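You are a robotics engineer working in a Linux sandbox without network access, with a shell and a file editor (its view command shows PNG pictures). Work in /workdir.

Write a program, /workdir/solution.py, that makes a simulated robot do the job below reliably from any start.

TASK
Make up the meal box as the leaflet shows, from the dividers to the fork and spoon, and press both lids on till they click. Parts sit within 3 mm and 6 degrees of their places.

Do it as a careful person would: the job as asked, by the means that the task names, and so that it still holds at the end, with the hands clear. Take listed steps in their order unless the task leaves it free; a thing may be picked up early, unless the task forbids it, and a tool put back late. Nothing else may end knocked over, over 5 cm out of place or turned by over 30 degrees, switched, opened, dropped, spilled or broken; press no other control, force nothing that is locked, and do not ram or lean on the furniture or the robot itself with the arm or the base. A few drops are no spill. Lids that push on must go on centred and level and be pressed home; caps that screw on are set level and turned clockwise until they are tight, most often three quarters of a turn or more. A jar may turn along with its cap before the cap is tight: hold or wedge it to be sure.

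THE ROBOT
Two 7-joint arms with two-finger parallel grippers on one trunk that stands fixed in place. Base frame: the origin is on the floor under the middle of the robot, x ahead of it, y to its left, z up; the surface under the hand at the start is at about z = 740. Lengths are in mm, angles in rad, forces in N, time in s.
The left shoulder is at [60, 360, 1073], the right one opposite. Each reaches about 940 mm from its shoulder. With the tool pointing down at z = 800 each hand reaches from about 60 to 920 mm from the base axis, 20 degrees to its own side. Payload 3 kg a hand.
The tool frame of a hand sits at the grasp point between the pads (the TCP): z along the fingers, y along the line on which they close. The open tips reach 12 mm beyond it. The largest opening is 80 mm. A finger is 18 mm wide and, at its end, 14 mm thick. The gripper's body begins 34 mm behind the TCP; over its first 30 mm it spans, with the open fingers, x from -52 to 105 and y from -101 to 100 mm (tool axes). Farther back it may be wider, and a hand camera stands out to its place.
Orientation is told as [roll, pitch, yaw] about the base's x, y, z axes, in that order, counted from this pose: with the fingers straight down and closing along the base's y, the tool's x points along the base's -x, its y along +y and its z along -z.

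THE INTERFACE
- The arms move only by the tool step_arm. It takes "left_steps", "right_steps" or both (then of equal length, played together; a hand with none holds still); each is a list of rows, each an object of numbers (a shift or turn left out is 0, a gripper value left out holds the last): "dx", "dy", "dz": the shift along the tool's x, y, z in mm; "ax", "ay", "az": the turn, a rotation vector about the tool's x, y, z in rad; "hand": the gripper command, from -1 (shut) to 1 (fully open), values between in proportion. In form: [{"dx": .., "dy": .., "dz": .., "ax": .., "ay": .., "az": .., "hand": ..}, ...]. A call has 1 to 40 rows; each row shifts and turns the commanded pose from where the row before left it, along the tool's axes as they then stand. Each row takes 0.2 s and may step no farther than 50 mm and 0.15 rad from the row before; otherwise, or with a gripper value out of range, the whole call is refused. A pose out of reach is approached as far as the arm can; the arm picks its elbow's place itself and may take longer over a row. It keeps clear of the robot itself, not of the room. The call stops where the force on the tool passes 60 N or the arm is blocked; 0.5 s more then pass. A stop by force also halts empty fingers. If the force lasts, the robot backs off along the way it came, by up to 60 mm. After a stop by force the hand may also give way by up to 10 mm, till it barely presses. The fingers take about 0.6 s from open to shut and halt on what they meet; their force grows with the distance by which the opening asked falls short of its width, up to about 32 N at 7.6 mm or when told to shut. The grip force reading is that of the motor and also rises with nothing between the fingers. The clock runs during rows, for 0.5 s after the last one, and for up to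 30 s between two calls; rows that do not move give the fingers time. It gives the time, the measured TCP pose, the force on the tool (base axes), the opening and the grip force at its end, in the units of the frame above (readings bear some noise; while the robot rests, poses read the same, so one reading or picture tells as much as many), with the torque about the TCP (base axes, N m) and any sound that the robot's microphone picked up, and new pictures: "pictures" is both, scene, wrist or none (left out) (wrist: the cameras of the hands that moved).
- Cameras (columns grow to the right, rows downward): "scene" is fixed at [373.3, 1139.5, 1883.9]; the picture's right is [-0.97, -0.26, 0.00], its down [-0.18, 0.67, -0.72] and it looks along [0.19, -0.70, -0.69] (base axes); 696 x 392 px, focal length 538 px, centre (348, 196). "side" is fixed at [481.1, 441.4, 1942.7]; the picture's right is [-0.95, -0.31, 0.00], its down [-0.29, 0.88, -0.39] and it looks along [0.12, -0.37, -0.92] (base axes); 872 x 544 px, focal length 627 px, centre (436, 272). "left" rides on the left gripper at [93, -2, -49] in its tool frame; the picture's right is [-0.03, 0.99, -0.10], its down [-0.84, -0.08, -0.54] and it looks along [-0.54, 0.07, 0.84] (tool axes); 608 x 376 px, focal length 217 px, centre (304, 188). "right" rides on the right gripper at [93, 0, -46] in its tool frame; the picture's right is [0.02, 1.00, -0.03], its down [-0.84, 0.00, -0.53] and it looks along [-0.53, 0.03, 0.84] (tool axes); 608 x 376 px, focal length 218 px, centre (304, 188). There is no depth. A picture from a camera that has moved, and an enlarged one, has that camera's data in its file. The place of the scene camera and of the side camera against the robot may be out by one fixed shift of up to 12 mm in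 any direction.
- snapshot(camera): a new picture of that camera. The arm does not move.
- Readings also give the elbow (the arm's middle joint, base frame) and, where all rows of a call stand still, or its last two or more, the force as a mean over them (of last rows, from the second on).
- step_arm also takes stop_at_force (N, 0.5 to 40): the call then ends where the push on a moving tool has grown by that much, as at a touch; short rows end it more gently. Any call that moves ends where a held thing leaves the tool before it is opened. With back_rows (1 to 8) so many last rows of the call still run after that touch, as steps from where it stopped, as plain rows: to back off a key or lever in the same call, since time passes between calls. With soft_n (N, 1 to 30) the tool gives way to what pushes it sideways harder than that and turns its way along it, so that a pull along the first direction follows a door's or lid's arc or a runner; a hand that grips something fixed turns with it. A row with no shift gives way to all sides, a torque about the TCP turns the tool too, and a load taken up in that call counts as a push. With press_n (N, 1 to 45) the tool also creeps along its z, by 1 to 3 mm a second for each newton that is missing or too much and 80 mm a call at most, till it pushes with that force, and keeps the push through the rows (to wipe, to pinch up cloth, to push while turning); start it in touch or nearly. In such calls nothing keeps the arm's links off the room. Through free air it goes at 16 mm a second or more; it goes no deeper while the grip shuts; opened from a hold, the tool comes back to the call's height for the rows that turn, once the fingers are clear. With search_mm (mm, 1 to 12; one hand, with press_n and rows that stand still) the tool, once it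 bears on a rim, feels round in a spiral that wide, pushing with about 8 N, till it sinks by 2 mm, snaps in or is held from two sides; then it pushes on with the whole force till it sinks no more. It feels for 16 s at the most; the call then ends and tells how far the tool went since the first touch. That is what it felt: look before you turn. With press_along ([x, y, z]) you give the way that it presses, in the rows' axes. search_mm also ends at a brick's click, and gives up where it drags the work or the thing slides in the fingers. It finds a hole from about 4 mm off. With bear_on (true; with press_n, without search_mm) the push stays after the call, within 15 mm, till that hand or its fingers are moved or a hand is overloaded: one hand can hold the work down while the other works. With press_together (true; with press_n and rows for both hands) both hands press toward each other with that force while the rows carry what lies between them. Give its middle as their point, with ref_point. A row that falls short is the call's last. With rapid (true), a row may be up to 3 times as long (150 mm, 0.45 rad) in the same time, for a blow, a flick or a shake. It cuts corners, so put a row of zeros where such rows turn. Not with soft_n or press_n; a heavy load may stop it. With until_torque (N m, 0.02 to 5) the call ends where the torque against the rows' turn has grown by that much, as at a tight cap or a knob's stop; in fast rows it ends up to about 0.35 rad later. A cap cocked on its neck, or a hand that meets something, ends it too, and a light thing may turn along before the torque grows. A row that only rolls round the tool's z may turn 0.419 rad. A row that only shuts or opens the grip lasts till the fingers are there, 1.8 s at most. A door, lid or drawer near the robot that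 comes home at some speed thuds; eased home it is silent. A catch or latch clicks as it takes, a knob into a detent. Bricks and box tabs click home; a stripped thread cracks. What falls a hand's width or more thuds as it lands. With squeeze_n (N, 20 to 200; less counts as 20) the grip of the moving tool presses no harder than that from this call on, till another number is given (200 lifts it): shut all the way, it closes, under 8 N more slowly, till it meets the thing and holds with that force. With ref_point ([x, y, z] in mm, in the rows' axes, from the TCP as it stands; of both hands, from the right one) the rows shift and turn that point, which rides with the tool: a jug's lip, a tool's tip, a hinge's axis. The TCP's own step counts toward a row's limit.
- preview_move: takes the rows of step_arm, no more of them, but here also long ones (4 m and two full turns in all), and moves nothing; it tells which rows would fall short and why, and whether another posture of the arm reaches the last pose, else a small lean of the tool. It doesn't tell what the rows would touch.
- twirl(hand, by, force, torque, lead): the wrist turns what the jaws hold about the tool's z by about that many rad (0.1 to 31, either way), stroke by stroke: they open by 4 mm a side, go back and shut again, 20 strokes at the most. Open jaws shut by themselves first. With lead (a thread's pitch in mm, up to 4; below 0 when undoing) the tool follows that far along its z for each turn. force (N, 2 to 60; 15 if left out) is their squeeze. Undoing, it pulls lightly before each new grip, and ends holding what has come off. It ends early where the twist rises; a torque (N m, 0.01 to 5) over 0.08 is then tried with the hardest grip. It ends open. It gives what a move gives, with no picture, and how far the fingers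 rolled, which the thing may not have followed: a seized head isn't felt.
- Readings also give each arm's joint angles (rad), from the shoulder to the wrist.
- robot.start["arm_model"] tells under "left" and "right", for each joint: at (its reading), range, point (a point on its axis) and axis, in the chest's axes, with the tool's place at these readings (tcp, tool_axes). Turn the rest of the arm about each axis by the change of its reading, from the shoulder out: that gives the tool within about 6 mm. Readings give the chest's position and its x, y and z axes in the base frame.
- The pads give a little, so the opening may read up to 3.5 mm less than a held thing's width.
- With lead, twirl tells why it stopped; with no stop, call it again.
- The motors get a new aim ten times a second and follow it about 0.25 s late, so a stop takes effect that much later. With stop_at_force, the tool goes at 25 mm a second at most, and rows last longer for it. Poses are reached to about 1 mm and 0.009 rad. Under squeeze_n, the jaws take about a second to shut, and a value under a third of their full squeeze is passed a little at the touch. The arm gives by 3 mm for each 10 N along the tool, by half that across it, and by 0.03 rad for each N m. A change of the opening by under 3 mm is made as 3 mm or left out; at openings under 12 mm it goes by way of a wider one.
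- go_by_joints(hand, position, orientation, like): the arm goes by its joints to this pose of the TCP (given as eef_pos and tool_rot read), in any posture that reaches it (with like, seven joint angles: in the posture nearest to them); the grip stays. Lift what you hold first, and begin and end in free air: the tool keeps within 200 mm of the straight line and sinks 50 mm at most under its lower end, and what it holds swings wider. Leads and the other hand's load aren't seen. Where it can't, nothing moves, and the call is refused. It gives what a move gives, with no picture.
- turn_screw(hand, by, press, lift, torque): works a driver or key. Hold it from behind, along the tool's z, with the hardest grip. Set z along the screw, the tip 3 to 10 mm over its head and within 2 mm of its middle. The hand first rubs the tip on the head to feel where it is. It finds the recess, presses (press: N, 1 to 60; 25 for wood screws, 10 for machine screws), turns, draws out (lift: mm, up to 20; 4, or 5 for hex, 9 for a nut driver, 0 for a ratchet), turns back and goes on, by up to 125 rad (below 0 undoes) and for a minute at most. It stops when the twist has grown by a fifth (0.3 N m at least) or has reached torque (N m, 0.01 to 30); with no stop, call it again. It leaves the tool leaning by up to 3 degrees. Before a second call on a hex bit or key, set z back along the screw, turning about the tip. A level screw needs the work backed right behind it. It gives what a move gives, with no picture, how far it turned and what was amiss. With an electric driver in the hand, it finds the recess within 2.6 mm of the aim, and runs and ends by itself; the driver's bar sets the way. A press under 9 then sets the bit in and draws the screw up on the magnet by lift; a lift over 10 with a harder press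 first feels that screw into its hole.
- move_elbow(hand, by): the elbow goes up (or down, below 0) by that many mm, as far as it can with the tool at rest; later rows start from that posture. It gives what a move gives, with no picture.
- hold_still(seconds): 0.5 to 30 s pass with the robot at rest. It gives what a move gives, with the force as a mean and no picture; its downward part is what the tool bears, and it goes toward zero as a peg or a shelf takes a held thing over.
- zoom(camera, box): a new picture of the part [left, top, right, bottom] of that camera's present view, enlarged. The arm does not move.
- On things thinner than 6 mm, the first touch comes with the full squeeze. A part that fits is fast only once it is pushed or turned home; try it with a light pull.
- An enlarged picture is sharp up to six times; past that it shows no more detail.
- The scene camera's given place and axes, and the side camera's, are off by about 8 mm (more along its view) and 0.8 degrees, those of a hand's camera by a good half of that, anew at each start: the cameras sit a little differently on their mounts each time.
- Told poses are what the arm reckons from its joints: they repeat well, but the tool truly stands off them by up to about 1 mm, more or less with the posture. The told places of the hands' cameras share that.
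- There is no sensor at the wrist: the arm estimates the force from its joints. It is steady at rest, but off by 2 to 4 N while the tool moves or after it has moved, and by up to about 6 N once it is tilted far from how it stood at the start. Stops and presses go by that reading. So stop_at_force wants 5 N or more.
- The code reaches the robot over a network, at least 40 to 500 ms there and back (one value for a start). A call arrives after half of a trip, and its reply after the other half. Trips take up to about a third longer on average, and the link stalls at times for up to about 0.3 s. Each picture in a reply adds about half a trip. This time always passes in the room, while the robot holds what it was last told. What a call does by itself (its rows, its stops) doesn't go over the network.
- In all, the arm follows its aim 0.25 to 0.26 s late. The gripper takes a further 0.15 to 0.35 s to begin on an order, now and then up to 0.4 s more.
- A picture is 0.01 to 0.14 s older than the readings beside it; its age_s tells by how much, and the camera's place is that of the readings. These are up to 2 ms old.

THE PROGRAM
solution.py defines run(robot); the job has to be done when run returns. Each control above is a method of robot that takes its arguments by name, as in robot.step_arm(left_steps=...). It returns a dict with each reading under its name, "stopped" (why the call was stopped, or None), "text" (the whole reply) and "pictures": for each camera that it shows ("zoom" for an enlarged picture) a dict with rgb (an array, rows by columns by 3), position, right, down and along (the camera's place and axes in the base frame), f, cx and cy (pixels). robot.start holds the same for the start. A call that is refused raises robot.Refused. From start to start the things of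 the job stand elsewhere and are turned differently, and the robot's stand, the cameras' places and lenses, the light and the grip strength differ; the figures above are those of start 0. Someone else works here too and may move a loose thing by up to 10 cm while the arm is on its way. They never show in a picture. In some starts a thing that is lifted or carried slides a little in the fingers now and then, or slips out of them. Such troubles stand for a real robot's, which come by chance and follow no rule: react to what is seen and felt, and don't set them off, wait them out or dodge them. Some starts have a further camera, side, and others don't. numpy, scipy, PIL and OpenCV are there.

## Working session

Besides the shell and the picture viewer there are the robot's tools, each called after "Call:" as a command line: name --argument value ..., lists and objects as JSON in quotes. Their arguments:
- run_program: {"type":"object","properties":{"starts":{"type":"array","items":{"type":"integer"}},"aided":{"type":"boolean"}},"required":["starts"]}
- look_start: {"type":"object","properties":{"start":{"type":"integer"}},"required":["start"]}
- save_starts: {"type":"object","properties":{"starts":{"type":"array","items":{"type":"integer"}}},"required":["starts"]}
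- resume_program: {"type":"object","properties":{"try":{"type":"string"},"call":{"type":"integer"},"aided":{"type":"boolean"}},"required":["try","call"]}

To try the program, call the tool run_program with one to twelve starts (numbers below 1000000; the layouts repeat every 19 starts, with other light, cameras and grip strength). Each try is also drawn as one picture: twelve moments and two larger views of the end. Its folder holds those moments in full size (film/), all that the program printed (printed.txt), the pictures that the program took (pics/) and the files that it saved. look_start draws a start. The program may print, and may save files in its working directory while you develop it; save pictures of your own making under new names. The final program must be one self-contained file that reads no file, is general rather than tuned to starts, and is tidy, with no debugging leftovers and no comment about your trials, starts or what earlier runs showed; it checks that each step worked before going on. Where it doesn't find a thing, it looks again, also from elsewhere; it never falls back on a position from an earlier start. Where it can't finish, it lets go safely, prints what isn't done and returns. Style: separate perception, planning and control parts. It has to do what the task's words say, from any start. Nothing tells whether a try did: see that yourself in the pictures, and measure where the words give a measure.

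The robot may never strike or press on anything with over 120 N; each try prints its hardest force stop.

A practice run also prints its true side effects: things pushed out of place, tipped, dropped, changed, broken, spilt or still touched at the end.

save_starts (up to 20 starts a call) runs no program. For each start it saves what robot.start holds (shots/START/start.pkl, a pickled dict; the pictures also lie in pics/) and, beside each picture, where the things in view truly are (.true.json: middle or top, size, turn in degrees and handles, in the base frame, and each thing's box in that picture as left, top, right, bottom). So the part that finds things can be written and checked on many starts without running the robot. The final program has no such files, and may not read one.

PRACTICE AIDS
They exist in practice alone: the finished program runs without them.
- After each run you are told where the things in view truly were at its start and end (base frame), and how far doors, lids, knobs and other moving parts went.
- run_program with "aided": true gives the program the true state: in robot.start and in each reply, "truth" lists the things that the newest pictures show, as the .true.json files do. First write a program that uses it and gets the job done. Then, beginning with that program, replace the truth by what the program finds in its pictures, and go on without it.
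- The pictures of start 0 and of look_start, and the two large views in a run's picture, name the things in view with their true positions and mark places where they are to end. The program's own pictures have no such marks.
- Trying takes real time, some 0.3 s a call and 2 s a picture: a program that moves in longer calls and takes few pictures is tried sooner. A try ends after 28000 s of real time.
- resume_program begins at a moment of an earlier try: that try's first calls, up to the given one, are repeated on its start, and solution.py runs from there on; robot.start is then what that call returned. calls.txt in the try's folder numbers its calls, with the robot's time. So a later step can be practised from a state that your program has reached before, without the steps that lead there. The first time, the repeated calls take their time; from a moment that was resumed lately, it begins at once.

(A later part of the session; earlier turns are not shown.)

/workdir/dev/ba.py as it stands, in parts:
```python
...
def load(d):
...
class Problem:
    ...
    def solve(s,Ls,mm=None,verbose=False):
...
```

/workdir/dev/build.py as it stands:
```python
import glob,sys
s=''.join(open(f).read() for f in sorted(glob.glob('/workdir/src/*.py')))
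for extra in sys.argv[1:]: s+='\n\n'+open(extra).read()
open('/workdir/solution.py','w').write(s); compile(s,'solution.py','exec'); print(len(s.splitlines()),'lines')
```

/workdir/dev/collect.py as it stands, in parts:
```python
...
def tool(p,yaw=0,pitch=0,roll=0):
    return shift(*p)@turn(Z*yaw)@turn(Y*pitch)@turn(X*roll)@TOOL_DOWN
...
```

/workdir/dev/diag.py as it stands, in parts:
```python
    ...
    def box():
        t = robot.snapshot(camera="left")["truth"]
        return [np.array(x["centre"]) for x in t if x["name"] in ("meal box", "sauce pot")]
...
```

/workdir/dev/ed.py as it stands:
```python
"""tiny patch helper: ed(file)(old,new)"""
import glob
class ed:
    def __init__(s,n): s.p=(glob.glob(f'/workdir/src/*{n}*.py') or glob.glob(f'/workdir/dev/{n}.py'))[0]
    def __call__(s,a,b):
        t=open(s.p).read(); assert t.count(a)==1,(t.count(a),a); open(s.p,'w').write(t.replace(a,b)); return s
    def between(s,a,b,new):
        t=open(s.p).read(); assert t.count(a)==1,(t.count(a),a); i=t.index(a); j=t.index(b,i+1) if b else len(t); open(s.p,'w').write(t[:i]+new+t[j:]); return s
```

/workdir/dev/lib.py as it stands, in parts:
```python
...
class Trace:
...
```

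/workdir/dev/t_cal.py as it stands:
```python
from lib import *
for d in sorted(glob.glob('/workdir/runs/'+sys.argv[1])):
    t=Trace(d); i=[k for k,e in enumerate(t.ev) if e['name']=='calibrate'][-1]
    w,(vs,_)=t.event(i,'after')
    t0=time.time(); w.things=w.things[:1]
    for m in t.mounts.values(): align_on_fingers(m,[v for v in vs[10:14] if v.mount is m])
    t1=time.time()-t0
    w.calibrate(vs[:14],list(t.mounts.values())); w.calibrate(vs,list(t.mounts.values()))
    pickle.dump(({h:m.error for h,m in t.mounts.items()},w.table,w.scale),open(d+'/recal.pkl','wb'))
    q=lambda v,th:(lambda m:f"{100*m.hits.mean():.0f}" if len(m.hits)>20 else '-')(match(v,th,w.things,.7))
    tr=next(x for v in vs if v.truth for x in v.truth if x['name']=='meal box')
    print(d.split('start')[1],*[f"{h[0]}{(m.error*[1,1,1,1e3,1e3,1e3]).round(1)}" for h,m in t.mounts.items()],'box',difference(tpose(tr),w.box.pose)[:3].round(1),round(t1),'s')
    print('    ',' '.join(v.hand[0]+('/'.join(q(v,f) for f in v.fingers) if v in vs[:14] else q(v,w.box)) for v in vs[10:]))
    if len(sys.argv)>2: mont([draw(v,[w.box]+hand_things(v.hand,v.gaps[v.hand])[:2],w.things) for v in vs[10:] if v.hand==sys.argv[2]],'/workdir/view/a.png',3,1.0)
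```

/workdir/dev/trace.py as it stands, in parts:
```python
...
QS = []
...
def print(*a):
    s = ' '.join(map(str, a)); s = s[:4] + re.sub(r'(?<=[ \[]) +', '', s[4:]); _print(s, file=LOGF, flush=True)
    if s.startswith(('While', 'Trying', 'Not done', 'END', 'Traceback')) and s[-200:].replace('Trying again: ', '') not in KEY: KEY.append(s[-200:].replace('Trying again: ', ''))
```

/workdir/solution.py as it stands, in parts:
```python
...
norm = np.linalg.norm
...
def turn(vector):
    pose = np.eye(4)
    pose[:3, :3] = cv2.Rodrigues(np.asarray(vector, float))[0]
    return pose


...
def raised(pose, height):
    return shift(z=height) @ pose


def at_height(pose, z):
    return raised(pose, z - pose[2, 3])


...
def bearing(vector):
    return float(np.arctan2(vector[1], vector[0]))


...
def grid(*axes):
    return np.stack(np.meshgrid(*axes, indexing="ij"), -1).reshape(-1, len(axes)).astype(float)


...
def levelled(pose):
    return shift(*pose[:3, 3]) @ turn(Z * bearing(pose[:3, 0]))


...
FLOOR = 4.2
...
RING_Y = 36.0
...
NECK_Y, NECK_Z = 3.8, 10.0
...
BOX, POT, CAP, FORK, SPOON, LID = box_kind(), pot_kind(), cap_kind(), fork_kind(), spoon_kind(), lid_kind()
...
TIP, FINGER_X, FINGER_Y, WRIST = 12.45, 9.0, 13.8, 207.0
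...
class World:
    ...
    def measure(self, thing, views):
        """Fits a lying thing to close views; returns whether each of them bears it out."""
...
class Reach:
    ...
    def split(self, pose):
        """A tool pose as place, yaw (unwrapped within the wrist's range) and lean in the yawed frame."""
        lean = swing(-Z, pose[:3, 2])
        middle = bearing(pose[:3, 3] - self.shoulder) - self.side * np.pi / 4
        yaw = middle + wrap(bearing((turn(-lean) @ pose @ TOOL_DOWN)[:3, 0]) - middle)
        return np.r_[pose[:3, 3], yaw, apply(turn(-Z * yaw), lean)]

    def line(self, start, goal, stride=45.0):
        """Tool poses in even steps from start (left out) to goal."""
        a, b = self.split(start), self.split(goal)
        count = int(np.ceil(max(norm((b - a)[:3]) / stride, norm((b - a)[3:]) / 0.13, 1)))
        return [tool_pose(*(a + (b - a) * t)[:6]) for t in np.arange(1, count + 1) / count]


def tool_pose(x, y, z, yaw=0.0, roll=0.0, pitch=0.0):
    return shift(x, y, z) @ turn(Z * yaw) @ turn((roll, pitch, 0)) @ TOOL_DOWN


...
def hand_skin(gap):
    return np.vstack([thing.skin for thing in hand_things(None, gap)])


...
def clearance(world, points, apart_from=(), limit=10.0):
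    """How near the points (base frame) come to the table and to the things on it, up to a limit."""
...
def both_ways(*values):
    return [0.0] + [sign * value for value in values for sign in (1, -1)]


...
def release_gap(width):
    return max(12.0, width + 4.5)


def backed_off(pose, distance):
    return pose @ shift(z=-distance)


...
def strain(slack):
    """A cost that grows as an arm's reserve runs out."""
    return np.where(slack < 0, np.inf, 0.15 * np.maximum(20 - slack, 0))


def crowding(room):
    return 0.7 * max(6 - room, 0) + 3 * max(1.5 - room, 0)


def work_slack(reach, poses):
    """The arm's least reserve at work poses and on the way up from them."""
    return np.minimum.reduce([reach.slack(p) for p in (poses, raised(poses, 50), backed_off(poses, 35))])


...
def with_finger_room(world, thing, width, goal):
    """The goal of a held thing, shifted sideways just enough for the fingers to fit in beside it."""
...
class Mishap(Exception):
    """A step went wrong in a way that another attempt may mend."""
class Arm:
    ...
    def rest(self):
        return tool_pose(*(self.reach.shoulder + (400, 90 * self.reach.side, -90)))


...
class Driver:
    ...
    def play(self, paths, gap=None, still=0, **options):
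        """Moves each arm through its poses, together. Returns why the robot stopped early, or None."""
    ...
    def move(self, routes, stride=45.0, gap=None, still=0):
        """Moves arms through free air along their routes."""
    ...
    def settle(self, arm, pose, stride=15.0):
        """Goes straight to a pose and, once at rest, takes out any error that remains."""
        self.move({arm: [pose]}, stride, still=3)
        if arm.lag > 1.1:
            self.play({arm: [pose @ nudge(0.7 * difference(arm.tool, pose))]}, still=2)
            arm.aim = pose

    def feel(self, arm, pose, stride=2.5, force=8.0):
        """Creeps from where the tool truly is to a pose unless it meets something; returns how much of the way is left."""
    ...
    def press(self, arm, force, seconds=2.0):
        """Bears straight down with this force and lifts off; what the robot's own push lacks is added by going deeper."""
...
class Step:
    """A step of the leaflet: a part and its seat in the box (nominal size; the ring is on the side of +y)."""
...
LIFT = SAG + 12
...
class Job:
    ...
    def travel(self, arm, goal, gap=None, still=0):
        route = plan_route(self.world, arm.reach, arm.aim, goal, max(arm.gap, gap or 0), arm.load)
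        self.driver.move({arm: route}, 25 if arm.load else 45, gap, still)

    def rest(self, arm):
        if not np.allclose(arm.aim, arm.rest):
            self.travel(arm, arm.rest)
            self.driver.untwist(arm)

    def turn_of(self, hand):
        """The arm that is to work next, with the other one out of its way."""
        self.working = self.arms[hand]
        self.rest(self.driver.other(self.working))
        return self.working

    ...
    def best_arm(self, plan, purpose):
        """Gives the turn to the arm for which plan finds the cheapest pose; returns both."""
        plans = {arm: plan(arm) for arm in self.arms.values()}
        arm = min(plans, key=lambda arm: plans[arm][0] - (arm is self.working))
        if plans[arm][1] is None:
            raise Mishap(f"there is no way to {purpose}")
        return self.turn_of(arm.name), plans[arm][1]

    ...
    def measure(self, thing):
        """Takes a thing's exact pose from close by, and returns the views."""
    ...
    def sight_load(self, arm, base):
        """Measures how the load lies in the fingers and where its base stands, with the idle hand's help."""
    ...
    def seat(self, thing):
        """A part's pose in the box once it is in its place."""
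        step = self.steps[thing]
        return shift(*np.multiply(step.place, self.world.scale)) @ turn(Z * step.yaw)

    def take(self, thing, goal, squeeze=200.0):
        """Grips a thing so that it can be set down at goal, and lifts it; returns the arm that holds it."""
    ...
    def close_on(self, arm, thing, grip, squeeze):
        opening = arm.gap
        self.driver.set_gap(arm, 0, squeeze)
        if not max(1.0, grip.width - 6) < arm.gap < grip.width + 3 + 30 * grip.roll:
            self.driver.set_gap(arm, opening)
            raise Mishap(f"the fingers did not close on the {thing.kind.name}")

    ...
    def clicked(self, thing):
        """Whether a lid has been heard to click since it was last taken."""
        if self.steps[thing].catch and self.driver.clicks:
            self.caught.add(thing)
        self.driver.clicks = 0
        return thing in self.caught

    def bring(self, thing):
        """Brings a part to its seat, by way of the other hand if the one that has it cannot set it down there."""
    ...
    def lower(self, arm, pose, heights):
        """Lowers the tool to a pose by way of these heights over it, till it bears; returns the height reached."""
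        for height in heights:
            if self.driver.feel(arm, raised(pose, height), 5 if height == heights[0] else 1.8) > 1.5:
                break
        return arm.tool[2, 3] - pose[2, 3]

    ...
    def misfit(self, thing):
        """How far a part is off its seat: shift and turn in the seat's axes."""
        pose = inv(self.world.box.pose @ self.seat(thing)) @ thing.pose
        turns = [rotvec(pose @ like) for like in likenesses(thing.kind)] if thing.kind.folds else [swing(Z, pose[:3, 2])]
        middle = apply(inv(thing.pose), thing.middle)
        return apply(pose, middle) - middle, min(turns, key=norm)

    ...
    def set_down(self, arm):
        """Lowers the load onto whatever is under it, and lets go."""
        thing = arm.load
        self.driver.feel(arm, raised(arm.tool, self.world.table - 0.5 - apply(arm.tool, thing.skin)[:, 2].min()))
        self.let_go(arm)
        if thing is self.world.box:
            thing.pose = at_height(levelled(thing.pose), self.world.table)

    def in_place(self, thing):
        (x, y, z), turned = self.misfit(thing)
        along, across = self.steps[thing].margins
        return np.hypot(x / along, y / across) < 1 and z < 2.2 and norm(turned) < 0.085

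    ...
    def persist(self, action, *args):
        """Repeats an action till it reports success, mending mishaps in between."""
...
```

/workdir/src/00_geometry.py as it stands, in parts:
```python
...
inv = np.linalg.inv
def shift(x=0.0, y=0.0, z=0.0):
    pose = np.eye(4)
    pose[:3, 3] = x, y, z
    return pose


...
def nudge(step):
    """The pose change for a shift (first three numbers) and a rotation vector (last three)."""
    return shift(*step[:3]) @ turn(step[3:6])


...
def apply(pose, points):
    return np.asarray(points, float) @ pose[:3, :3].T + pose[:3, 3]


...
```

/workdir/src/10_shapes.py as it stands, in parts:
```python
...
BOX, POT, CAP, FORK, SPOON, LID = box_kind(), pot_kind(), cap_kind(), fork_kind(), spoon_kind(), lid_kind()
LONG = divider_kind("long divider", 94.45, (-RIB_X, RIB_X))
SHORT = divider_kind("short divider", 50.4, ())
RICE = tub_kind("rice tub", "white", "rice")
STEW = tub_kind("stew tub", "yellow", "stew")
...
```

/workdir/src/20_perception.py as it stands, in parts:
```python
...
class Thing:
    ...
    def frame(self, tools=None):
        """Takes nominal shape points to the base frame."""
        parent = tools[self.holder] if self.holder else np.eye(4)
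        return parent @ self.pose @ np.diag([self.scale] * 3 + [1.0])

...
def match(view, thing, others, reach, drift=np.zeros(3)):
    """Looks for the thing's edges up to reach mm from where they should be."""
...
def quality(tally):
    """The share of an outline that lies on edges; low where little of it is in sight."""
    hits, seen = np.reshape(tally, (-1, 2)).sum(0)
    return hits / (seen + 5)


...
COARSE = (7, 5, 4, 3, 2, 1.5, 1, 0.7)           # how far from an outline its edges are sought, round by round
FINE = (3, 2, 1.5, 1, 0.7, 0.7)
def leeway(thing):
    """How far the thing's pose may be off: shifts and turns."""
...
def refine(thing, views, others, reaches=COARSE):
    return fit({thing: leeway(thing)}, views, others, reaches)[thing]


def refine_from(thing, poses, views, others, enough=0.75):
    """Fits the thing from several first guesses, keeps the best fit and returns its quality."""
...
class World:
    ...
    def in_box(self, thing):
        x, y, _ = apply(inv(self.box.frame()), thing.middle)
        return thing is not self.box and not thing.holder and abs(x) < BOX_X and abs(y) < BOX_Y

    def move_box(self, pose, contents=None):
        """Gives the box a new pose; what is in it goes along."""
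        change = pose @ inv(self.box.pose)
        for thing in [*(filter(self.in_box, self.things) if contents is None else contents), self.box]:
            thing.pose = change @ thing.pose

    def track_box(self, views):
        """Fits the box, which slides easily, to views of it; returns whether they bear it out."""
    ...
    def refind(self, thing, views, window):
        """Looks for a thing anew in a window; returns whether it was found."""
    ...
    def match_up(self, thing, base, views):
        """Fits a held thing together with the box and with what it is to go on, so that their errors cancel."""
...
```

```bash
cd /workdir && cp -r src src_014 && cd dev && python3 - <<'E'
from ed import ed
e=ed('perception')
e.between('def fit(leeways','def quality','''def view_drifts(views, holder):
    """For each view, the key and expected size of its camera's shift off the reckoned place.

    Where a held thing is fitted, all is taken as its own arm reckons it, so that only the other arm is off.
    """
    return {view: (view.hand, 0.05 if view.hand == holder else 0.8) if holder else (view, 0.25) for view in views}


def fit(leeways, views, others, reaches, mounts=(), sizing=False, carriers=None):
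    """Moves things until their outlines lie on the edges in the views.

    leeways gives each thing's expected error: shifts and turns along its axes, or its holder's; carriers tells which
    things also go along with another of them. The errors of the given camera mounts (for which the fingers serve as
    well) and the things' size can be fitted along with them.
    Returns, for each thing, a row (outline points on an edge, outline points in sight) for each view.
    """
    drifts = view_drifts(views, next((thing.holder for thing in leeways if thing.holder), None))
    spreads = {**leeways, **{key: [size] * 3 for key, size in drifts.values()},
               **{mount: [3, 3, 8, 0.006, 0.006, 0.006] for mount in mounts}, "size": [0.05 if sizing else 1e-6]}
    limits = np.cumsum([0] + [len(spread) for spread in spreads.values()])
    slots = {key: np.arange(a, b) for key, a, b in zip(spreads, limits, limits[1:])}
    stiffness = 1 / np.concatenate(list(spreads.values())) ** 2
    state = np.zeros(limits[-1])
    for mount in mounts:
        state[slots[mount]] = mount.error
    begun = {thing: (thing.pose, thing.scale) for thing in leeways}
    movers = {thing: [thing] + ([carriers[thing]] if thing in (carriers or ()) else []) for thing in leeways}
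    pivots = {t: np.eye(4) if t.holder else shift(*(t.middle - t.pose[:3, 3])) @ t.pose for t in leeways}
    tally = {thing: np.zeros((len(views), 2)) for thing in leeways}
    for reach in reaches:
        normal, pull = np.diag(stiffness), -stiffness * state
        for index, view in enumerate(views):
            drift = drifts[view][0]
            for thing in list(leeways) + (view.fingers if view.mount in mounts else []):
                found = match(view, thing, others, reach, state[slots[drift]] * (thing.holder != view.hand))
                points, depth = found.points, found.points[:, 2:]
                slope = view.focal / depth * np.c_[found.normals, -(found.normals * points[:, :2] / depth).sum(1)]
                columns = {drift: slope} if thing.holder != view.hand else {}
                if view.mount in mounts:
                    columns[view.mount] = -np.c_[slope, np.cross(points, slope)]
                if thing in leeways:
                    tally[thing][index] = found.hits.sum(), len(points)
                    origin = (inv(view.camera) @ thing.frame(view.tools))[:3, 3]
                    columns["size"] = ((points - origin) * slope).sum(1, keepdims=True)
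                for mover in movers.get(thing, ()):
                    to_pivot = inv(view.tools.get(mover.holder, np.eye(4)) @ pivots[mover]) @ view.camera
                    levers, turned = apply(to_pivot, points) - state[slots[mover][:3]], slope @ to_pivot[:3, :3].T
                    columns[mover] = np.c_[turned, np.cross(levers, turned)]
                used, rows = np.concatenate([slots[key] for key in columns]), np.hstack(list(columns.values()))
                normal[np.ix_(used, used)] += rows.T @ (found.weights[:, None] * rows)
                pull[used] += rows.T @ (found.weights * found.offsets)
        state += np.linalg.solve(normal, pull)
        for thing, (pose, scale) in begun.items():
            for mover in movers[thing]:
                pose = pivots[mover] @ nudge(state[slots[mover]]) @ inv(pivots[mover]) @ pose
            thing.pose, thing.scale = pose, scale * (1 + state[-1])
        for mount in mounts:
            mount.error = state[slots[mount]]
    return tally


''')
e('''FINE = (3, 2, 1.5, 1, 0.7, 0.7)
''','''FINE = (3, 2, 1.5, 1, 0.7, 0.7)
PLAY = (1, 1, 0.3, 0.005, 0.005, 0.02)          # the leeway of a part in the box against the box
''')
e('''def align_on_fingers''','''def refine_lengthwise(thing, views, others):
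    """Fits an oblong thing anew from the place along its length that suits the views best; returns the quality."""
    others = [other for other in others if other is not thing]

    def merit(pose):
        found = [match(view, replace(thing, pose=pose), others, 1.0) for view in views]
        return quality([(each.hits.sum(), len(each.hits)) for each in found])

    length = min(70, thing.kind.body.high[0])
    best = max((thing.pose @ shift(x) for x in np.arange(-length, length, 1.0)), key=merit)
    return refine_from(thing, [thing.pose, best], views, others, enough=1, reaches=FINE[1:])


def align_on_fingers''')
e('''def refine_from(thing, poses, views, others, enough=0.75):''','''def refine_from(thing, poses, views, others, enough=0.75, reaches=COARSE):''')
e('''        merit = quality(refine(thing, views, others))
''','''        merit = quality(refine(thing, views, others, reaches))
''')
e.between('    def track_box','    def refind(','''    def track_box(self, views):
        """Fits the box, which slides easily, with the large parts in it; returns whether the views bear it out."""
        group = [self.box] + [part for part in self.seated if part.kind in (LONG, RICE, STEW)]
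        others = [thing for thing in self.things if thing not in group]
        best, best_pose = 0.45, None
        for x, y in sorted(itertools.product((0, 8, -8), repeat=2), key=np.count_nonzero):
            change = self.box.pose @ shift(x, y) @ inv(self.box.pose)
            box, *parts = [replace(thing, pose=change @ thing.pose) for thing in group]
            tally = fit({box: leeway(box), **dict.fromkeys(parts, PLAY)}, views, others + [box] + parts, COARSE,
                        carriers=dict.fromkeys(parts, box))
            if quality(list(tally.values())) > best:
                best, best_pose = quality(list(tally.values())), box.pose
            if best > 0.78:
                break
        if best_pose is not None:
            self.move_box(best_pose)
        return best_pose is not None

''')
e('''        self.things = []
        self.snags''','''        self.things = []
        self.seated = []                # the parts that have been seen to sit in their places
        self.snags''')
e('''        tally = refine(thing, views, self.things, FINE[-2:])
''','''        if thing.kind in (LONG, SHORT, LID):
            merit = refine_lengthwise(thing, views, self.things)
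        tally = refine(thing, views, self.things, FINE[-2:])
''')
e('''        if refine_from(thing, slides, views, self.things, enough=0.6) < 0.3:
''','''        merit = refine_from(thing, slides, views, self.things, enough=0.6)
        if thing.kind.folds:
            merit = refine_lengthwise(thing, views, self.things)
        if merit < 0.3:
''')
e.between('    def match_up','    def missing','''    def match_up(self, thing, base, views):
        """Fits a held thing together with what it is to go on; returns the latter's pose as the holder reckons it."""
        group = [self.box] + [part for part in self.seated if part.kind in (LONG, RICE, STEW) or part is base]
        box, *parts = trials = [replace(member) for member in group]
        others = [other for other in self.things if other not in group] + trials
        leeways = {thing: leeway(thing), box: (3, 3, 0.7, 1e-6, 1e-6, 0.05), **dict.fromkeys(parts, PLAY)}
        fit(leeways, views, others, (4,) + FINE, carriers=dict.fromkeys(parts, box))
        return trials[group.index(base)].pose

''')
E
python3 - <<'E'
from ed import ed
e=ed('lib')
e('''        dec={'thing\'''','''        if w.box: w.seated=[w.things[k] for k in e['seated']] if 'seated' in e else [t for k,t in enumerate(w.things) if w.in_box(t) and t.kind in(LONG,RICE,STEW,POT) and ('thing',k)!=e['args'][0] and (i+1>=len(s.ev) or s.ev[i+1]['args'][0]!=('thing',k))]
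        dec={'thing\'''')
e=ed('redo')
e("r if not isinstance(r,(list,Thing)) else ''","(r[:3,3]-x2[1].pose[:3,3]).round(1) if isinstance(r,np.ndarray) else r if not isinstance(r,(list,Thing)) else ''")
e("t=Trace(dd);","t=Trace(dd); recal(t);")
e("for a in sys.argv[1:]:","""def recal(t):
    if os.path.exists(t.d+'/recal.pkl'):
        r=pickle.load(open(t.d+'/recal.pkl','rb')); r=r if isinstance(r,dict) else r[0]
        for h in t.mounts: t.mounts[h].error=r[h]
for a in sys.argv[1:]:""")
E
grep -n "recal" t_cal.py | cut -c1-200; grep "long divider" ../runs/014_start13/trace.txt | head -6 | cut -c1-170;  grep "long divider" ../runs/014_start17/trace.txt | head -7 | cut -c1-170; grep "measure box" ../runs/014_start15/trace.txt | awk '{print $1,$7,$8,$9,$10,$NF}' | tr '\n' ';'; grep "measure box.*False" ../runs/014_start14/trace.txt | head -3
```

```text
9:    pickle.dump(({h:m.error for h,m in t.mounts.items()},w.table,w.scale),open(d+'/recal.pkl','wb'))
  E4 identify -> long divider[892.6 316. 766.2] | 
  E18 measure long divider[892.4 316. 766.6] -> True d[0. 0.2 0.5 0.1 -0.2 0. ] | long :78/246,76/236
#76 take long divider[892.4 316. 766.6] 200.00
  E19 missing long divider[892.4 316. 766.6] -> d[-0. 0. 0. 0. -0. 0.] | long :84/129 short:100/94 short:65/23 sauce:66/87
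  E20 measure_load long divider(held) -> True d[0.3 -0.3 1.9 -0.4 -0.4 -0.1] | long :60/108,65/190,83/48,81/70
  E21 match_up long divider(held) box[681. -44.1 759.1] -> d[1.6 -0.2 -0.4 -0.1 -0.1 -0.2] d[0. -0. 0. -0. -0. 0.] | long :67/108,73/190,88/48,79/68 box:83/282,97/218,90/
  E4 identify -> long divider[830.9 511.3 755.9] | 
  E17 measure long divider[830.6 511.9 756.6] -> True d[0.5 0.4 0.8 1.1 -0. 0.2] | long :56/243,51/178
#61 take long divider[830.6 511.9 756.6] 200.00
  E18 missing long divider[830.6 511.9 756.6] -> d[0. -0. 0. 0. -0. -0.] | long :38/147 sauce:78/45
  E19 measure_load long divider(held) -> True d[0.8 0.5 0.1 1.1 -0.1 -0.4] | long :6/106,6/188,5/83,6/119
  E20 match_up long divider(held) box[694.4 -11.1 756.9] -> d[-0.2 0. -0.1 0.1 0. -0.1] d[-0. -0. -0. 0. -0. 0.] | long :77/81,76/143,3/107,4/129 box:95/203,95/131,100/31
  E21 measure_load long divider(held) -> True d[-0.2 0.1 0.5 0.1 5.2 -0.3] | long :13/101,15/172,7/87,6/126
E14 True d[0.3 -0.1 0. box:84/247,97/282;E16 True d[-0.3 -0. 0. box:97/283,96/360;E21 True d[-0.3 0.2 0. box:83/291,79/349;E27 True d[0.2 0.4 0. box:76/333,98/341;E33 True d[0.5 0.7 0. box:95/361,97/254;E39 True d[0. -0.5 -0. box:100/349,100/220;E45 True d[0.2 0.1 0. box:98/295,100/186;E59 True d[-0. 0.2 0. box:100/215,68/158;E65 True d[0.2 0.1 0. box:100/199,65/156;E67 True d[-0.4 0.4 -0. box:100/206,73/154;E73 True d[-0.3 0.1 -0. box:70/193,100/166;E75 True d[0.1 0. -0. box:70/191,100/193;E81 True d[0. -3.6 -0. box:82/206,98/173;E83 True d[-0.1 -0. -0. box:80/192,94/181;E85 True d[0.2 -0.4 0. box:99/181,98/173;E95 True d[-0. -0.2 -0. box:89/184,99/187;E98 True d[-0. 0.6 0. box:59/148,100/195;E108 True d[0.1 0. 0. box:96/167,100/188;E110 True d[-0.1 -0.3 -0. box:100/183,87/179;E113 True d[0.3 0. 0. box:25/197,23/173;E123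 True d[-0.3 0.1 0. box:100/233,95/169;E126 True d[-0.2 0.1 0. box:94/262,99/159;E136 True d[-0. -0.2 0. box:100/202,92/181;E139 True d[0.1 0.2 0. box:61/155,100/193;E149 True d[0.4 0.2 0. box:57/145,100/148;E151 True d[-0.5 0.1 0. box:100/179,70/181;E153 True d[0. -0.2 0. box:100/233,97/168;E156 True d[-7.3 0.1 0. box:1/152,60/172;E166 True d[7.3 -0. -0. box:96/169,100/115;E168 True d[0.2 0.1 0. box:97/149,80/198;E170 True d[1.8 -0.2 0. box:84/231,65/173;E173 True d[-0.1 -0.4 -0. box:24/186,18/218;E183 True d[-2. 0.5 0. box:87/230,70/190;E185 True d[0.4 -0.2 -0. box:85/220,73/179;E187 True d[-0.3 -0. -0. box:98/179,68/210;E189 True d[0.2 -0.1 -0. box:68/237,96/163;E192 True d[-0.3 0.8 0. box:65/153,99/196;E202 True d[-0.1 -0. 0. box:99/188,75/179;E205 True d[0.3 0.3 -0. box:51/222,3/116;E215 True d[-0.3 -0.2 0. box:4/122,41/151;E217 True d[-0.1 -0.3 -0. box:70/175,94/188;E219 True d[0. 0.1 0. box:92/264,87/169;E229 True d[0.1 -0.2 0. box:96/171,92/168;E231 True d[0.2 -0.1 -0. box:84/199,95/116;E241 True d[-0.1 0.4 0. box:100/192,67/153;E243 True d[-0.1 -0.1 0. box:80/177,99/183;E245 True d[0.1 0.2 0. box:97/206,95/148;E255 True d[-0. -0.3 0. box:76/157,100/201;E257 True d[0.1 0.6 0. box:97/204,92/154;E267 True d[-0. -0.6 0. box:100/181,99/163;E269 True d[0. 0.1 0. box:100/191,66/145;E279 True d[-0.2 -0. 0. box:99/190,93/229;E281 True d[0.1 0.1 0. box:99/166,100/175;E283 True d[0.1 -0.1 0. box:100/179,93/169;E285 True d[0.2 -0.2 0. box:90/145,97/115;E295 True d[-0.1 0.1 0. box:96/116,93/147;E297 True d[0.1 -0.3 0. box:30/199,6/190;E307 True d[-0.1 0.6 0. box:100/194,64/154;
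```

```bash
cd /workdir/dev && time python3 redo.py 014_15:113:156:173:205:215:297 014_5:60:62:78:80 014_13:18:20 014_17:17:19 | cut -c1-250
```

```text
4_start15 113 measure True box vs run [0.1, -0.1, 0.0, -0.0, 0.0, -0.1] box:61/161,83/235 long :85/137,82/40 rice :99/183,99/155 stew :97/160,97/232
4_start15 156 measure True box vs run [-7.0, -2.0, 0.0, -0.0, 0.0, 0.0] box:71/238,69/177 long :79/62,89/119 rice :94/253,97/89 stew :90/167,86/157
4_start15 173 measure True box vs run [2.1, 0.6, -0.0, -0.0, 0.0, -0.1] box:17/183,3/187 long :2/103,5/37 rice :55/195,49/189 stew :11/128,29/146
4_start15 205 measure True box vs run [-0.0, 0.1, 0.0, 0.0, -0.0, 0.0] box:52/206,79/155 long :68/124,70/46 rice :99/207,96/123 stew :86/154,92/169
4_start15 215 measure True box vs run [-0.1, -0.0, -0.0, -0.0, -0.0, -0.0] box:80/155,50/152 long :69/48,82/78 rice :93/123,98/202 stew :91/169,95/152
4_start15 297 measure True box vs run [-0.1, -0.2, 0.0, 0.0, 0.0, -0.1] box:54/144,89/222 long :88/133,89/38 rice :99/175,94/123 stew :95/142,99/226
14_start5 60 match_up [-0.5 -1.7 -0.8] pot lid vs run [-0.0, 0.0, 0.0, 0.0, -0.0, 0.0] sauce pot vs run [-0.1, -0.3, -0.1, 0.0, -0.1, -0.1] pot l:0/0,0/0,100/59,70/120 box:96/159,97/38,100/125,100/28 long :83/82,100/51,100/26,92/53 rice :95/177,96/10
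14_start5 62 match_up [-0.6 -1.7 -0.6] pot lid vs run [-0.0, 0.0, 0.0, 0.0, 0.0, 0.0] sauce pot vs run [0.2, 0.2, -0.1, 0.0, -0.1, -0.1] pot l:0/0,0/0,100/58,68/119 box:93/160,100/37,100/124,100/33 long :83/82,100/51,97/29,95/56 rice :97/177,97/98,97
14_start5 78 match_up [-0.4 -1.5 -0.5] pot lid vs run [0.0, -0.0, 0.0, -0.0, 0.0, -0.0] sauce pot vs run [0.0, -0.0, 0.0, -0.0, -0.0, -0.0] pot l:0/0,0/0,100/59,62/122 box:94/158,100/36,100/120,100/12 long :84/80,100/48,100/21,98/44 rice :91/179,100/
14_start5 80 match_up [-0.2 -0.8 -0.4] pot lid vs run [0.0, -0.0, -0.0, -0.0, 0.0, 0.0] sauce pot vs run [1.2, 0.4, -0.1, 0.0, 0.0, 0.1] pot l:0/0,0/0,100/58,62/120 box:95/161,100/37,98/116,100/23 long :87/78,100/46,100/21,98/42 rice :90/179,100/120,
4_start13 18 measure True long divider vs run [-1.6, -7.3, -0.1, 0.0, -0.0, 0.0] long :96/249,97/237
4_start13 20 measure_load True long divider vs run [6.4, -0.1, 0.3, -0.0, -0.1, -0.1] long :93/104,97/179,100/54,100/79
4_start17 17 measure True long divider vs run [8.1, -54.4, 4.1, 0.1, -0.1, 0.1] long :97/189,91/134
4_start17 19 measure_load True long divider vs run [-55.5, -0.1, -0.0, -0.4, -0.2, 0.2] long :96/134,97/174,100/29,100/42
real	0m9.978s
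user	0m9.766s
sys	0m0.143s
```

```bash
cd /workdir/dev && python3 - <<'E'
from ed import ed
e=ed('shapes')
e('''NECK_Y, NECK_Z = 3.8, 10.0
''','''HEAD = np.array([50.5, 0, 4])       # where fingertips come to rest on a fork's head or in a spoon's bowl
''')
e=ed('planning')
e('''def release_gap(width):
    return max(12.0, width + 4.5)
''','''def release_gap(width):
    """How far to open from a hold; from a narrow one the fingers would swing wider on their way to a smaller gap."""
    return max(16.5, width + 4.5)
''')
e.between('def with_finger_room',None,'''def with_finger_room(world, thing, width, goal):
    """Where to let go of a fork or spoon: beside and over its goal, just enough for the fingers to open freely."""
    skin = apply(inv(thing.pose), hand_skin(round(release_gap(width) + 2)))

    def cost(offset):
        _, y, z = offset
        return abs(y) / 4 + z / 2 - 10 * clearance(world, apply(goal @ shift(*offset), skin), limit=0.8)

    return goal @ shift(*min(grid([0], both_ways(*np.arange(0.5, 9.1, 0.5)), np.arange(2.5, 8)), key=cost))


def plan_poke(world, reach, thing, point, yaws, now, change=np.eye(4)):
    """Cost and tool pose, turned little from now, for setting the shut fingertips on a point and making a change there."""
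    best_cost, best = np.inf, None
    for yaw, pitch in itertools.product(yaws, both_ways(0.15, 0.3, 0.45)):
        pose = backed_off(tool_pose(*point, yaw, pitch=pitch), TIP)
        cost = strain(work_slack(reach, pose)) + 10 * abs(pitch) + 0.3 * abs(reach.split(pose)[3] - reach.split(now)[3])
        if cost < best_cost:
            skin = apply(raised(pose, -3), hand_skin(0))
            cost += crowding(clearance(world, np.vstack([skin, apply(change, skin)]), [thing]))
            if cost < best_cost:
                best_cost, best = cost, pose
    return best_cost, best
''')
e=ed('control')
e.between('    def move(','    def untwist','''    def move(self, routes, stride=45.0, gap=None, still=0, again=True):
        """Moves arms through free air along their routes; one that ends off its aim tries again from where it is."""
        paths = {}
        for arm, route in routes.items():
            stops = [arm.aim] + list(route)
            paths[arm] = [pose for a, b in zip(stops, stops[1:]) if not np.allclose(a, b)
                          for pose in arm.reach.line(a, b, stride)] or route
        stopped = self.play(paths, gap, still)
        if not stopped and any(arm.lag > 3 for arm in routes):
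            stopped = self.play({arm: [] for arm in routes}, still=3)
        short = [arm for arm in routes if stopped or arm.lag > (3 if again else 5)]
        for arm in short:
            arm.aim = arm.tool
        if short and again and not stopped:
            self.move({arm: routes[arm][-1:] for arm in short}, stride, still=3, again=False)
        elif short:
            raise Mishap(f"the {short[0].name} arm did not get through ({stopped or 'it fell short'})")

''')
e=ed('job')
e('''    catch: float = 0.0 ''','''    give: float = np.inf        # how far the fingers may close in on it
    catch: float = 0.0 ''')
e("Step(POT, (0, RING_Y, FLOOR), entry=8, squeeze=20),","Step(POT, (0, RING_Y, FLOOR), entry=8, squeeze=20, give=2.8),")
e('''entry=22, margins=(2.4, 1.8)),
         Step(SPOON, (0, -68, FLOOR), margins=(2.4, 1.8)),''','''entry=22, margins=(1.7, 1.5)),
         Step(SPOON, (0, -68, FLOOR), margins=(1.7, 1.5)),''')
e('''        self.done = []
        self.presses = collections.Counter()''','''        self.touches = collections.Counter()    # how often each part has been pressed or slid since it was set down''')
e('''        """Measures how the load lies in the fingers and where its base stands, with the idle hand's help."""''',
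  '''        """Measures how the load lies in the fingers, with the idle hand's help; returns the pose of its base."""''')
e('''            raise Mishap(f"the {thing.kind.name} cannot be made out in the fingers")
        world.match_up(thing, base, views)
''','''            self.give_up_load(arm)
        return world.match_up(thing, base, views)
''')
e('''    def take(self, thing, goal, squeeze=200.0):''','''    def take(self, thing, goal):''')
e("self.close_on(arm, thing, pick.grip, squeeze)","self.close_on(arm, thing, pick.grip)")
e("self.close_on(taker, thing, grip, 200)","self.close_on(taker, thing, grip)")
e('''    def close_on(self, arm, thing, grip, squeeze):
        opening = arm.gap
        self.driver.set_gap(arm, 0, squeeze)
''','''    def close_on(self, arm, thing, grip):
        opening, step = arm.gap, self.steps.get(thing, Step)
        self.driver.set_gap(arm, max(0, grip.width - step.give), step.squeeze)
''')
e('''    def hand_over(self''','''    def put_back(self, arm):
        """Sets the load down where it was taken from, or else under the arm's rest."""
        pick = self.sources[self.turn_of(arm.name).load]
        self.travel(arm, raised(pick.pose, LIFT) if pick.hand == arm.name else arm.rest)
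        self.set_down(arm)

    def give_up_load(self, arm):
        """Puts back a load that the cameras do not show, and has it searched for."""
        thing = arm.load
        self.put_back(arm)
        thing.lost = True
        raise Mishap(f"the {thing.kind.name} could not be made out in the fingers")

    def hand_over(self''')
e('''                raise Mishap(f"the {thing.kind.name} cannot be made out in the fingers")
''','''                self.give_up_load(giver)
''')
e('''            self.sight_load(arm, base)
            goal = base.pose @ on_base @ shift''','''            goal = self.sight_load(arm, base) @ on_base @ shift''')
e('''            if self.lower(arm, seated, (entry + 6, entry, 3, -1) if entry > 15 else (entry + 6, entry, -1)) < step.catch + 2.8 or self.clicked(thing):
''','''            heights = (entry + 6, entry, 3, -1) if entry > 15 else (entry + 6, entry, -1)
            if self.lower(arm, seated, heights) < step.catch + 2.8 or self.clicked(thing):
''')
e('''            self.take(thing, goal, self.steps[thing].squeeze)
            self.presses[thing] = self.driver.clicks = 0''','''            self.take(thing, goal)
            self.touches[thing] = self.driver.clicks = 0''')
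e.between('    def press_on','    # ---- The steps','''    def poise(self, thing, point, yaws, change=np.eye(4)):
        """Brings shut fingers over a point of a thing; returns the arm and the pose in which they would touch it."""
        point = apply(thing.frame(), point)
        arm, pose = self.best_arm(lambda arm: plan_poke(self.world, arm.reach, thing, point, yaws, arm.aim, change),
                                  f"touch the {thing.kind.name}")
        self.travel(arm, raised(pose, 40), gap=0)
        self.driver.settle(arm, raised(pose, 30))
        self.touches[thing] += 1
        return arm, pose

    def press_on(self, thing, forces):
        """Presses a part down in its middle, harder each time, till it clicks."""
        arm, pose = self.poise(thing, Z * thing.kind.body.high[2], np.arange(24) * np.pi / 12)
        for force in forces:
            self.driver.settle(arm, raised(pose, 10))
            self.driver.feel(arm, raised(pose, -6), 1.5)
            self.driver.press(arm, force)
            if self.clicked(thing):
                break

    def slide(self, thing):
        """Slides a fork or spoon into its seat, with the fingertips bearing lightly on its head."""
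        change = at_height(self.world.box.pose @ self.seat(thing), thing.pose[2, 3]) @ inv(levelled(thing.pose))
        arm, pose = self.poise(thing, HEAD, bearing(thing.pose[:3, 1]) + np.array([0, np.pi]), change)
        if self.lower(arm, pose, (8, -4)) > 7:
            raise Mishap(f"the fingers met something over the {thing.kind.name}")
        self.driver.wipe(arm, change)

''')
e.between('    def in_place','    def get_clear','''    def in_place(self, thing):
        """Whether a part is seen well within its margins, or just within them after several corrections."""
        (x, y, z), turned = self.misfit(thing)
        along, across = self.steps[thing].margins
        return np.hypot(x / along, y / across) < (1 if self.touches[thing] < 3 else 1.4) and z < 2.2 and norm(turned) < 0.085

    def work_on(self, thing):
        """Looks how a part lies and does the next thing that is due; returns True once it sits as it should."""
        if thing.holder:
            self.bring(thing)
        self.measure(thing)
        catch, touches = self.steps[thing].catch, self.touches[thing]
        (x, y, z), turned = self.misfit(thing)
        fast = touches > 0 if self.clicked(thing) else touches > 1 and z < catch / 2
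        if self.in_place(thing) and (fast or not catch):
            return True
        if catch and np.hypot(x, y) < 4 and z < catch + 3 and touches < 2:
            self.press_on(thing, (25, 45, 55))
        elif thing.kind in (LONG, SHORT, POT) and np.hypot(x, y) < 2.5 and z < 5 and not touches:
            self.press_on(thing, [15])
        elif thing.kind in (FORK, SPOON) and abs(x) < 20 and abs(y) < 18 and z < 4 and norm(turned) < 0.4 and touches < 6:
            self.slide(thing)
        else:
            self.bring(thing)
        return False

    def check_cutlery(self):
        """Puts fork and spoon right, as work on the one may shift the other; returns True if both sat as they should."""
        return all([self.work_on(thing) for thing in self.steps if thing.kind in (FORK, SPOON)])

''')
e("self.persist(self.check_contents)","self.persist(self.check_cutlery)")
e("self.done.append(thing)","self.world.seated.append(thing)")
e('''                pick = self.sources[self.turn_of(arm.name).load]
                self.travel(arm, raised(pick.pose, LIFT) if pick.hand == arm.name else arm.rest)
                self.set_down(arm)
''','''                self.put_back(arm)
''')
e("STEPS[len(job.done):]","STEPS[len(job.world.seated):]")
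e=ed('control')
e('''    def set_gap(self''','''    def wipe(self, arm, change, force=5.0):
        """From a touch, bears down lightly, makes a level change of pose (base frame) and lifts off."""
        goal = change @ arm.tool
        self.play({arm: [raised(arm.aim, -self.GIVE * force)]}, still=1)
        for _ in range(2):
            self.feel(arm, at_height(goal, arm.tool[2, 3]), 1.5, 15)
        self.play({arm: [raised(arm.aim, height) for height in (2, 5, 10, 20, 35)]}, still=3)
        arm.aim = arm.tool

    def set_gap(self''')
e('''        """Opens the fingers to a gap, or with gap 0 shuts them with at most this force."""''','''        """Takes the fingers to a gap, squeezing what they meet with at most this force."""''')
e=ed('trace')
e("'push', 'hand_over', 'set_down', 'check_contents'","'slide', 'hand_over', 'set_down', 'check_cutlery'")
e("EV.append(dict(name=name,","EV.append(dict(name=name, seated=[w.things.index(t) for t in w.seated],")
e("""    QS.append(' '.join(t.kind.name[:5] + ':' + ','.join(f"{100*h/max(n,1):.0f}/{n:.0f}" for h, n in v) for t, v in r.items()))""",
  """    QS.append(' '.join(t.kind.name[:5] + ':' + ','.join(f"{100*h/max(n,1):.0f}/{n:.0f}" for h, n in v) for t, v in list(r.items())[:2]))""")
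e("""    print('END t',""","""    try: print('END', verdict(j, spy))
    except Exception: print(traceback.format_exc()[-500:])
    print('END t',""")
e("_run = run\n",'''def verdict(j, spy):
    out = []
    for t in j.world.seated:
        if t.kind in (FORK, SPOON): out.append(f"{t.kind.name[0]}{j.misfit(t)[0][:2]}")
    for v in VIEWS[::-1]:
        T = {t['name']: t for t in v.truth or []}
        if all(k in T for k in ('meal box', 'takeaway fork', 'takeaway spoon')):
            b = T['meal box']; B = inv(shift(*b['centre']) @ turn(Z * np.radians(b['yaw'])))
            out += ['true'] + [str((apply(B, T[k]['centre']) - Y * y * j.world.scale)[:2]) for k, y in (('takeaway fork', -35), ('takeaway spoon', -68))]
            break
    return ' '.join(out) + f" clicks {len(j.caught)} slides {[n for t, n in j.touches.items() if t.kind in (FORK, SPOON)]}"
_run = run
''')
E
cd .. && python3 dev/build.py dev/trace.py && python3 -m pyflakes solution.py 2>/dev/null | head; grep -n "presses\|self.done" src/*
```

```text
2212 lines
```

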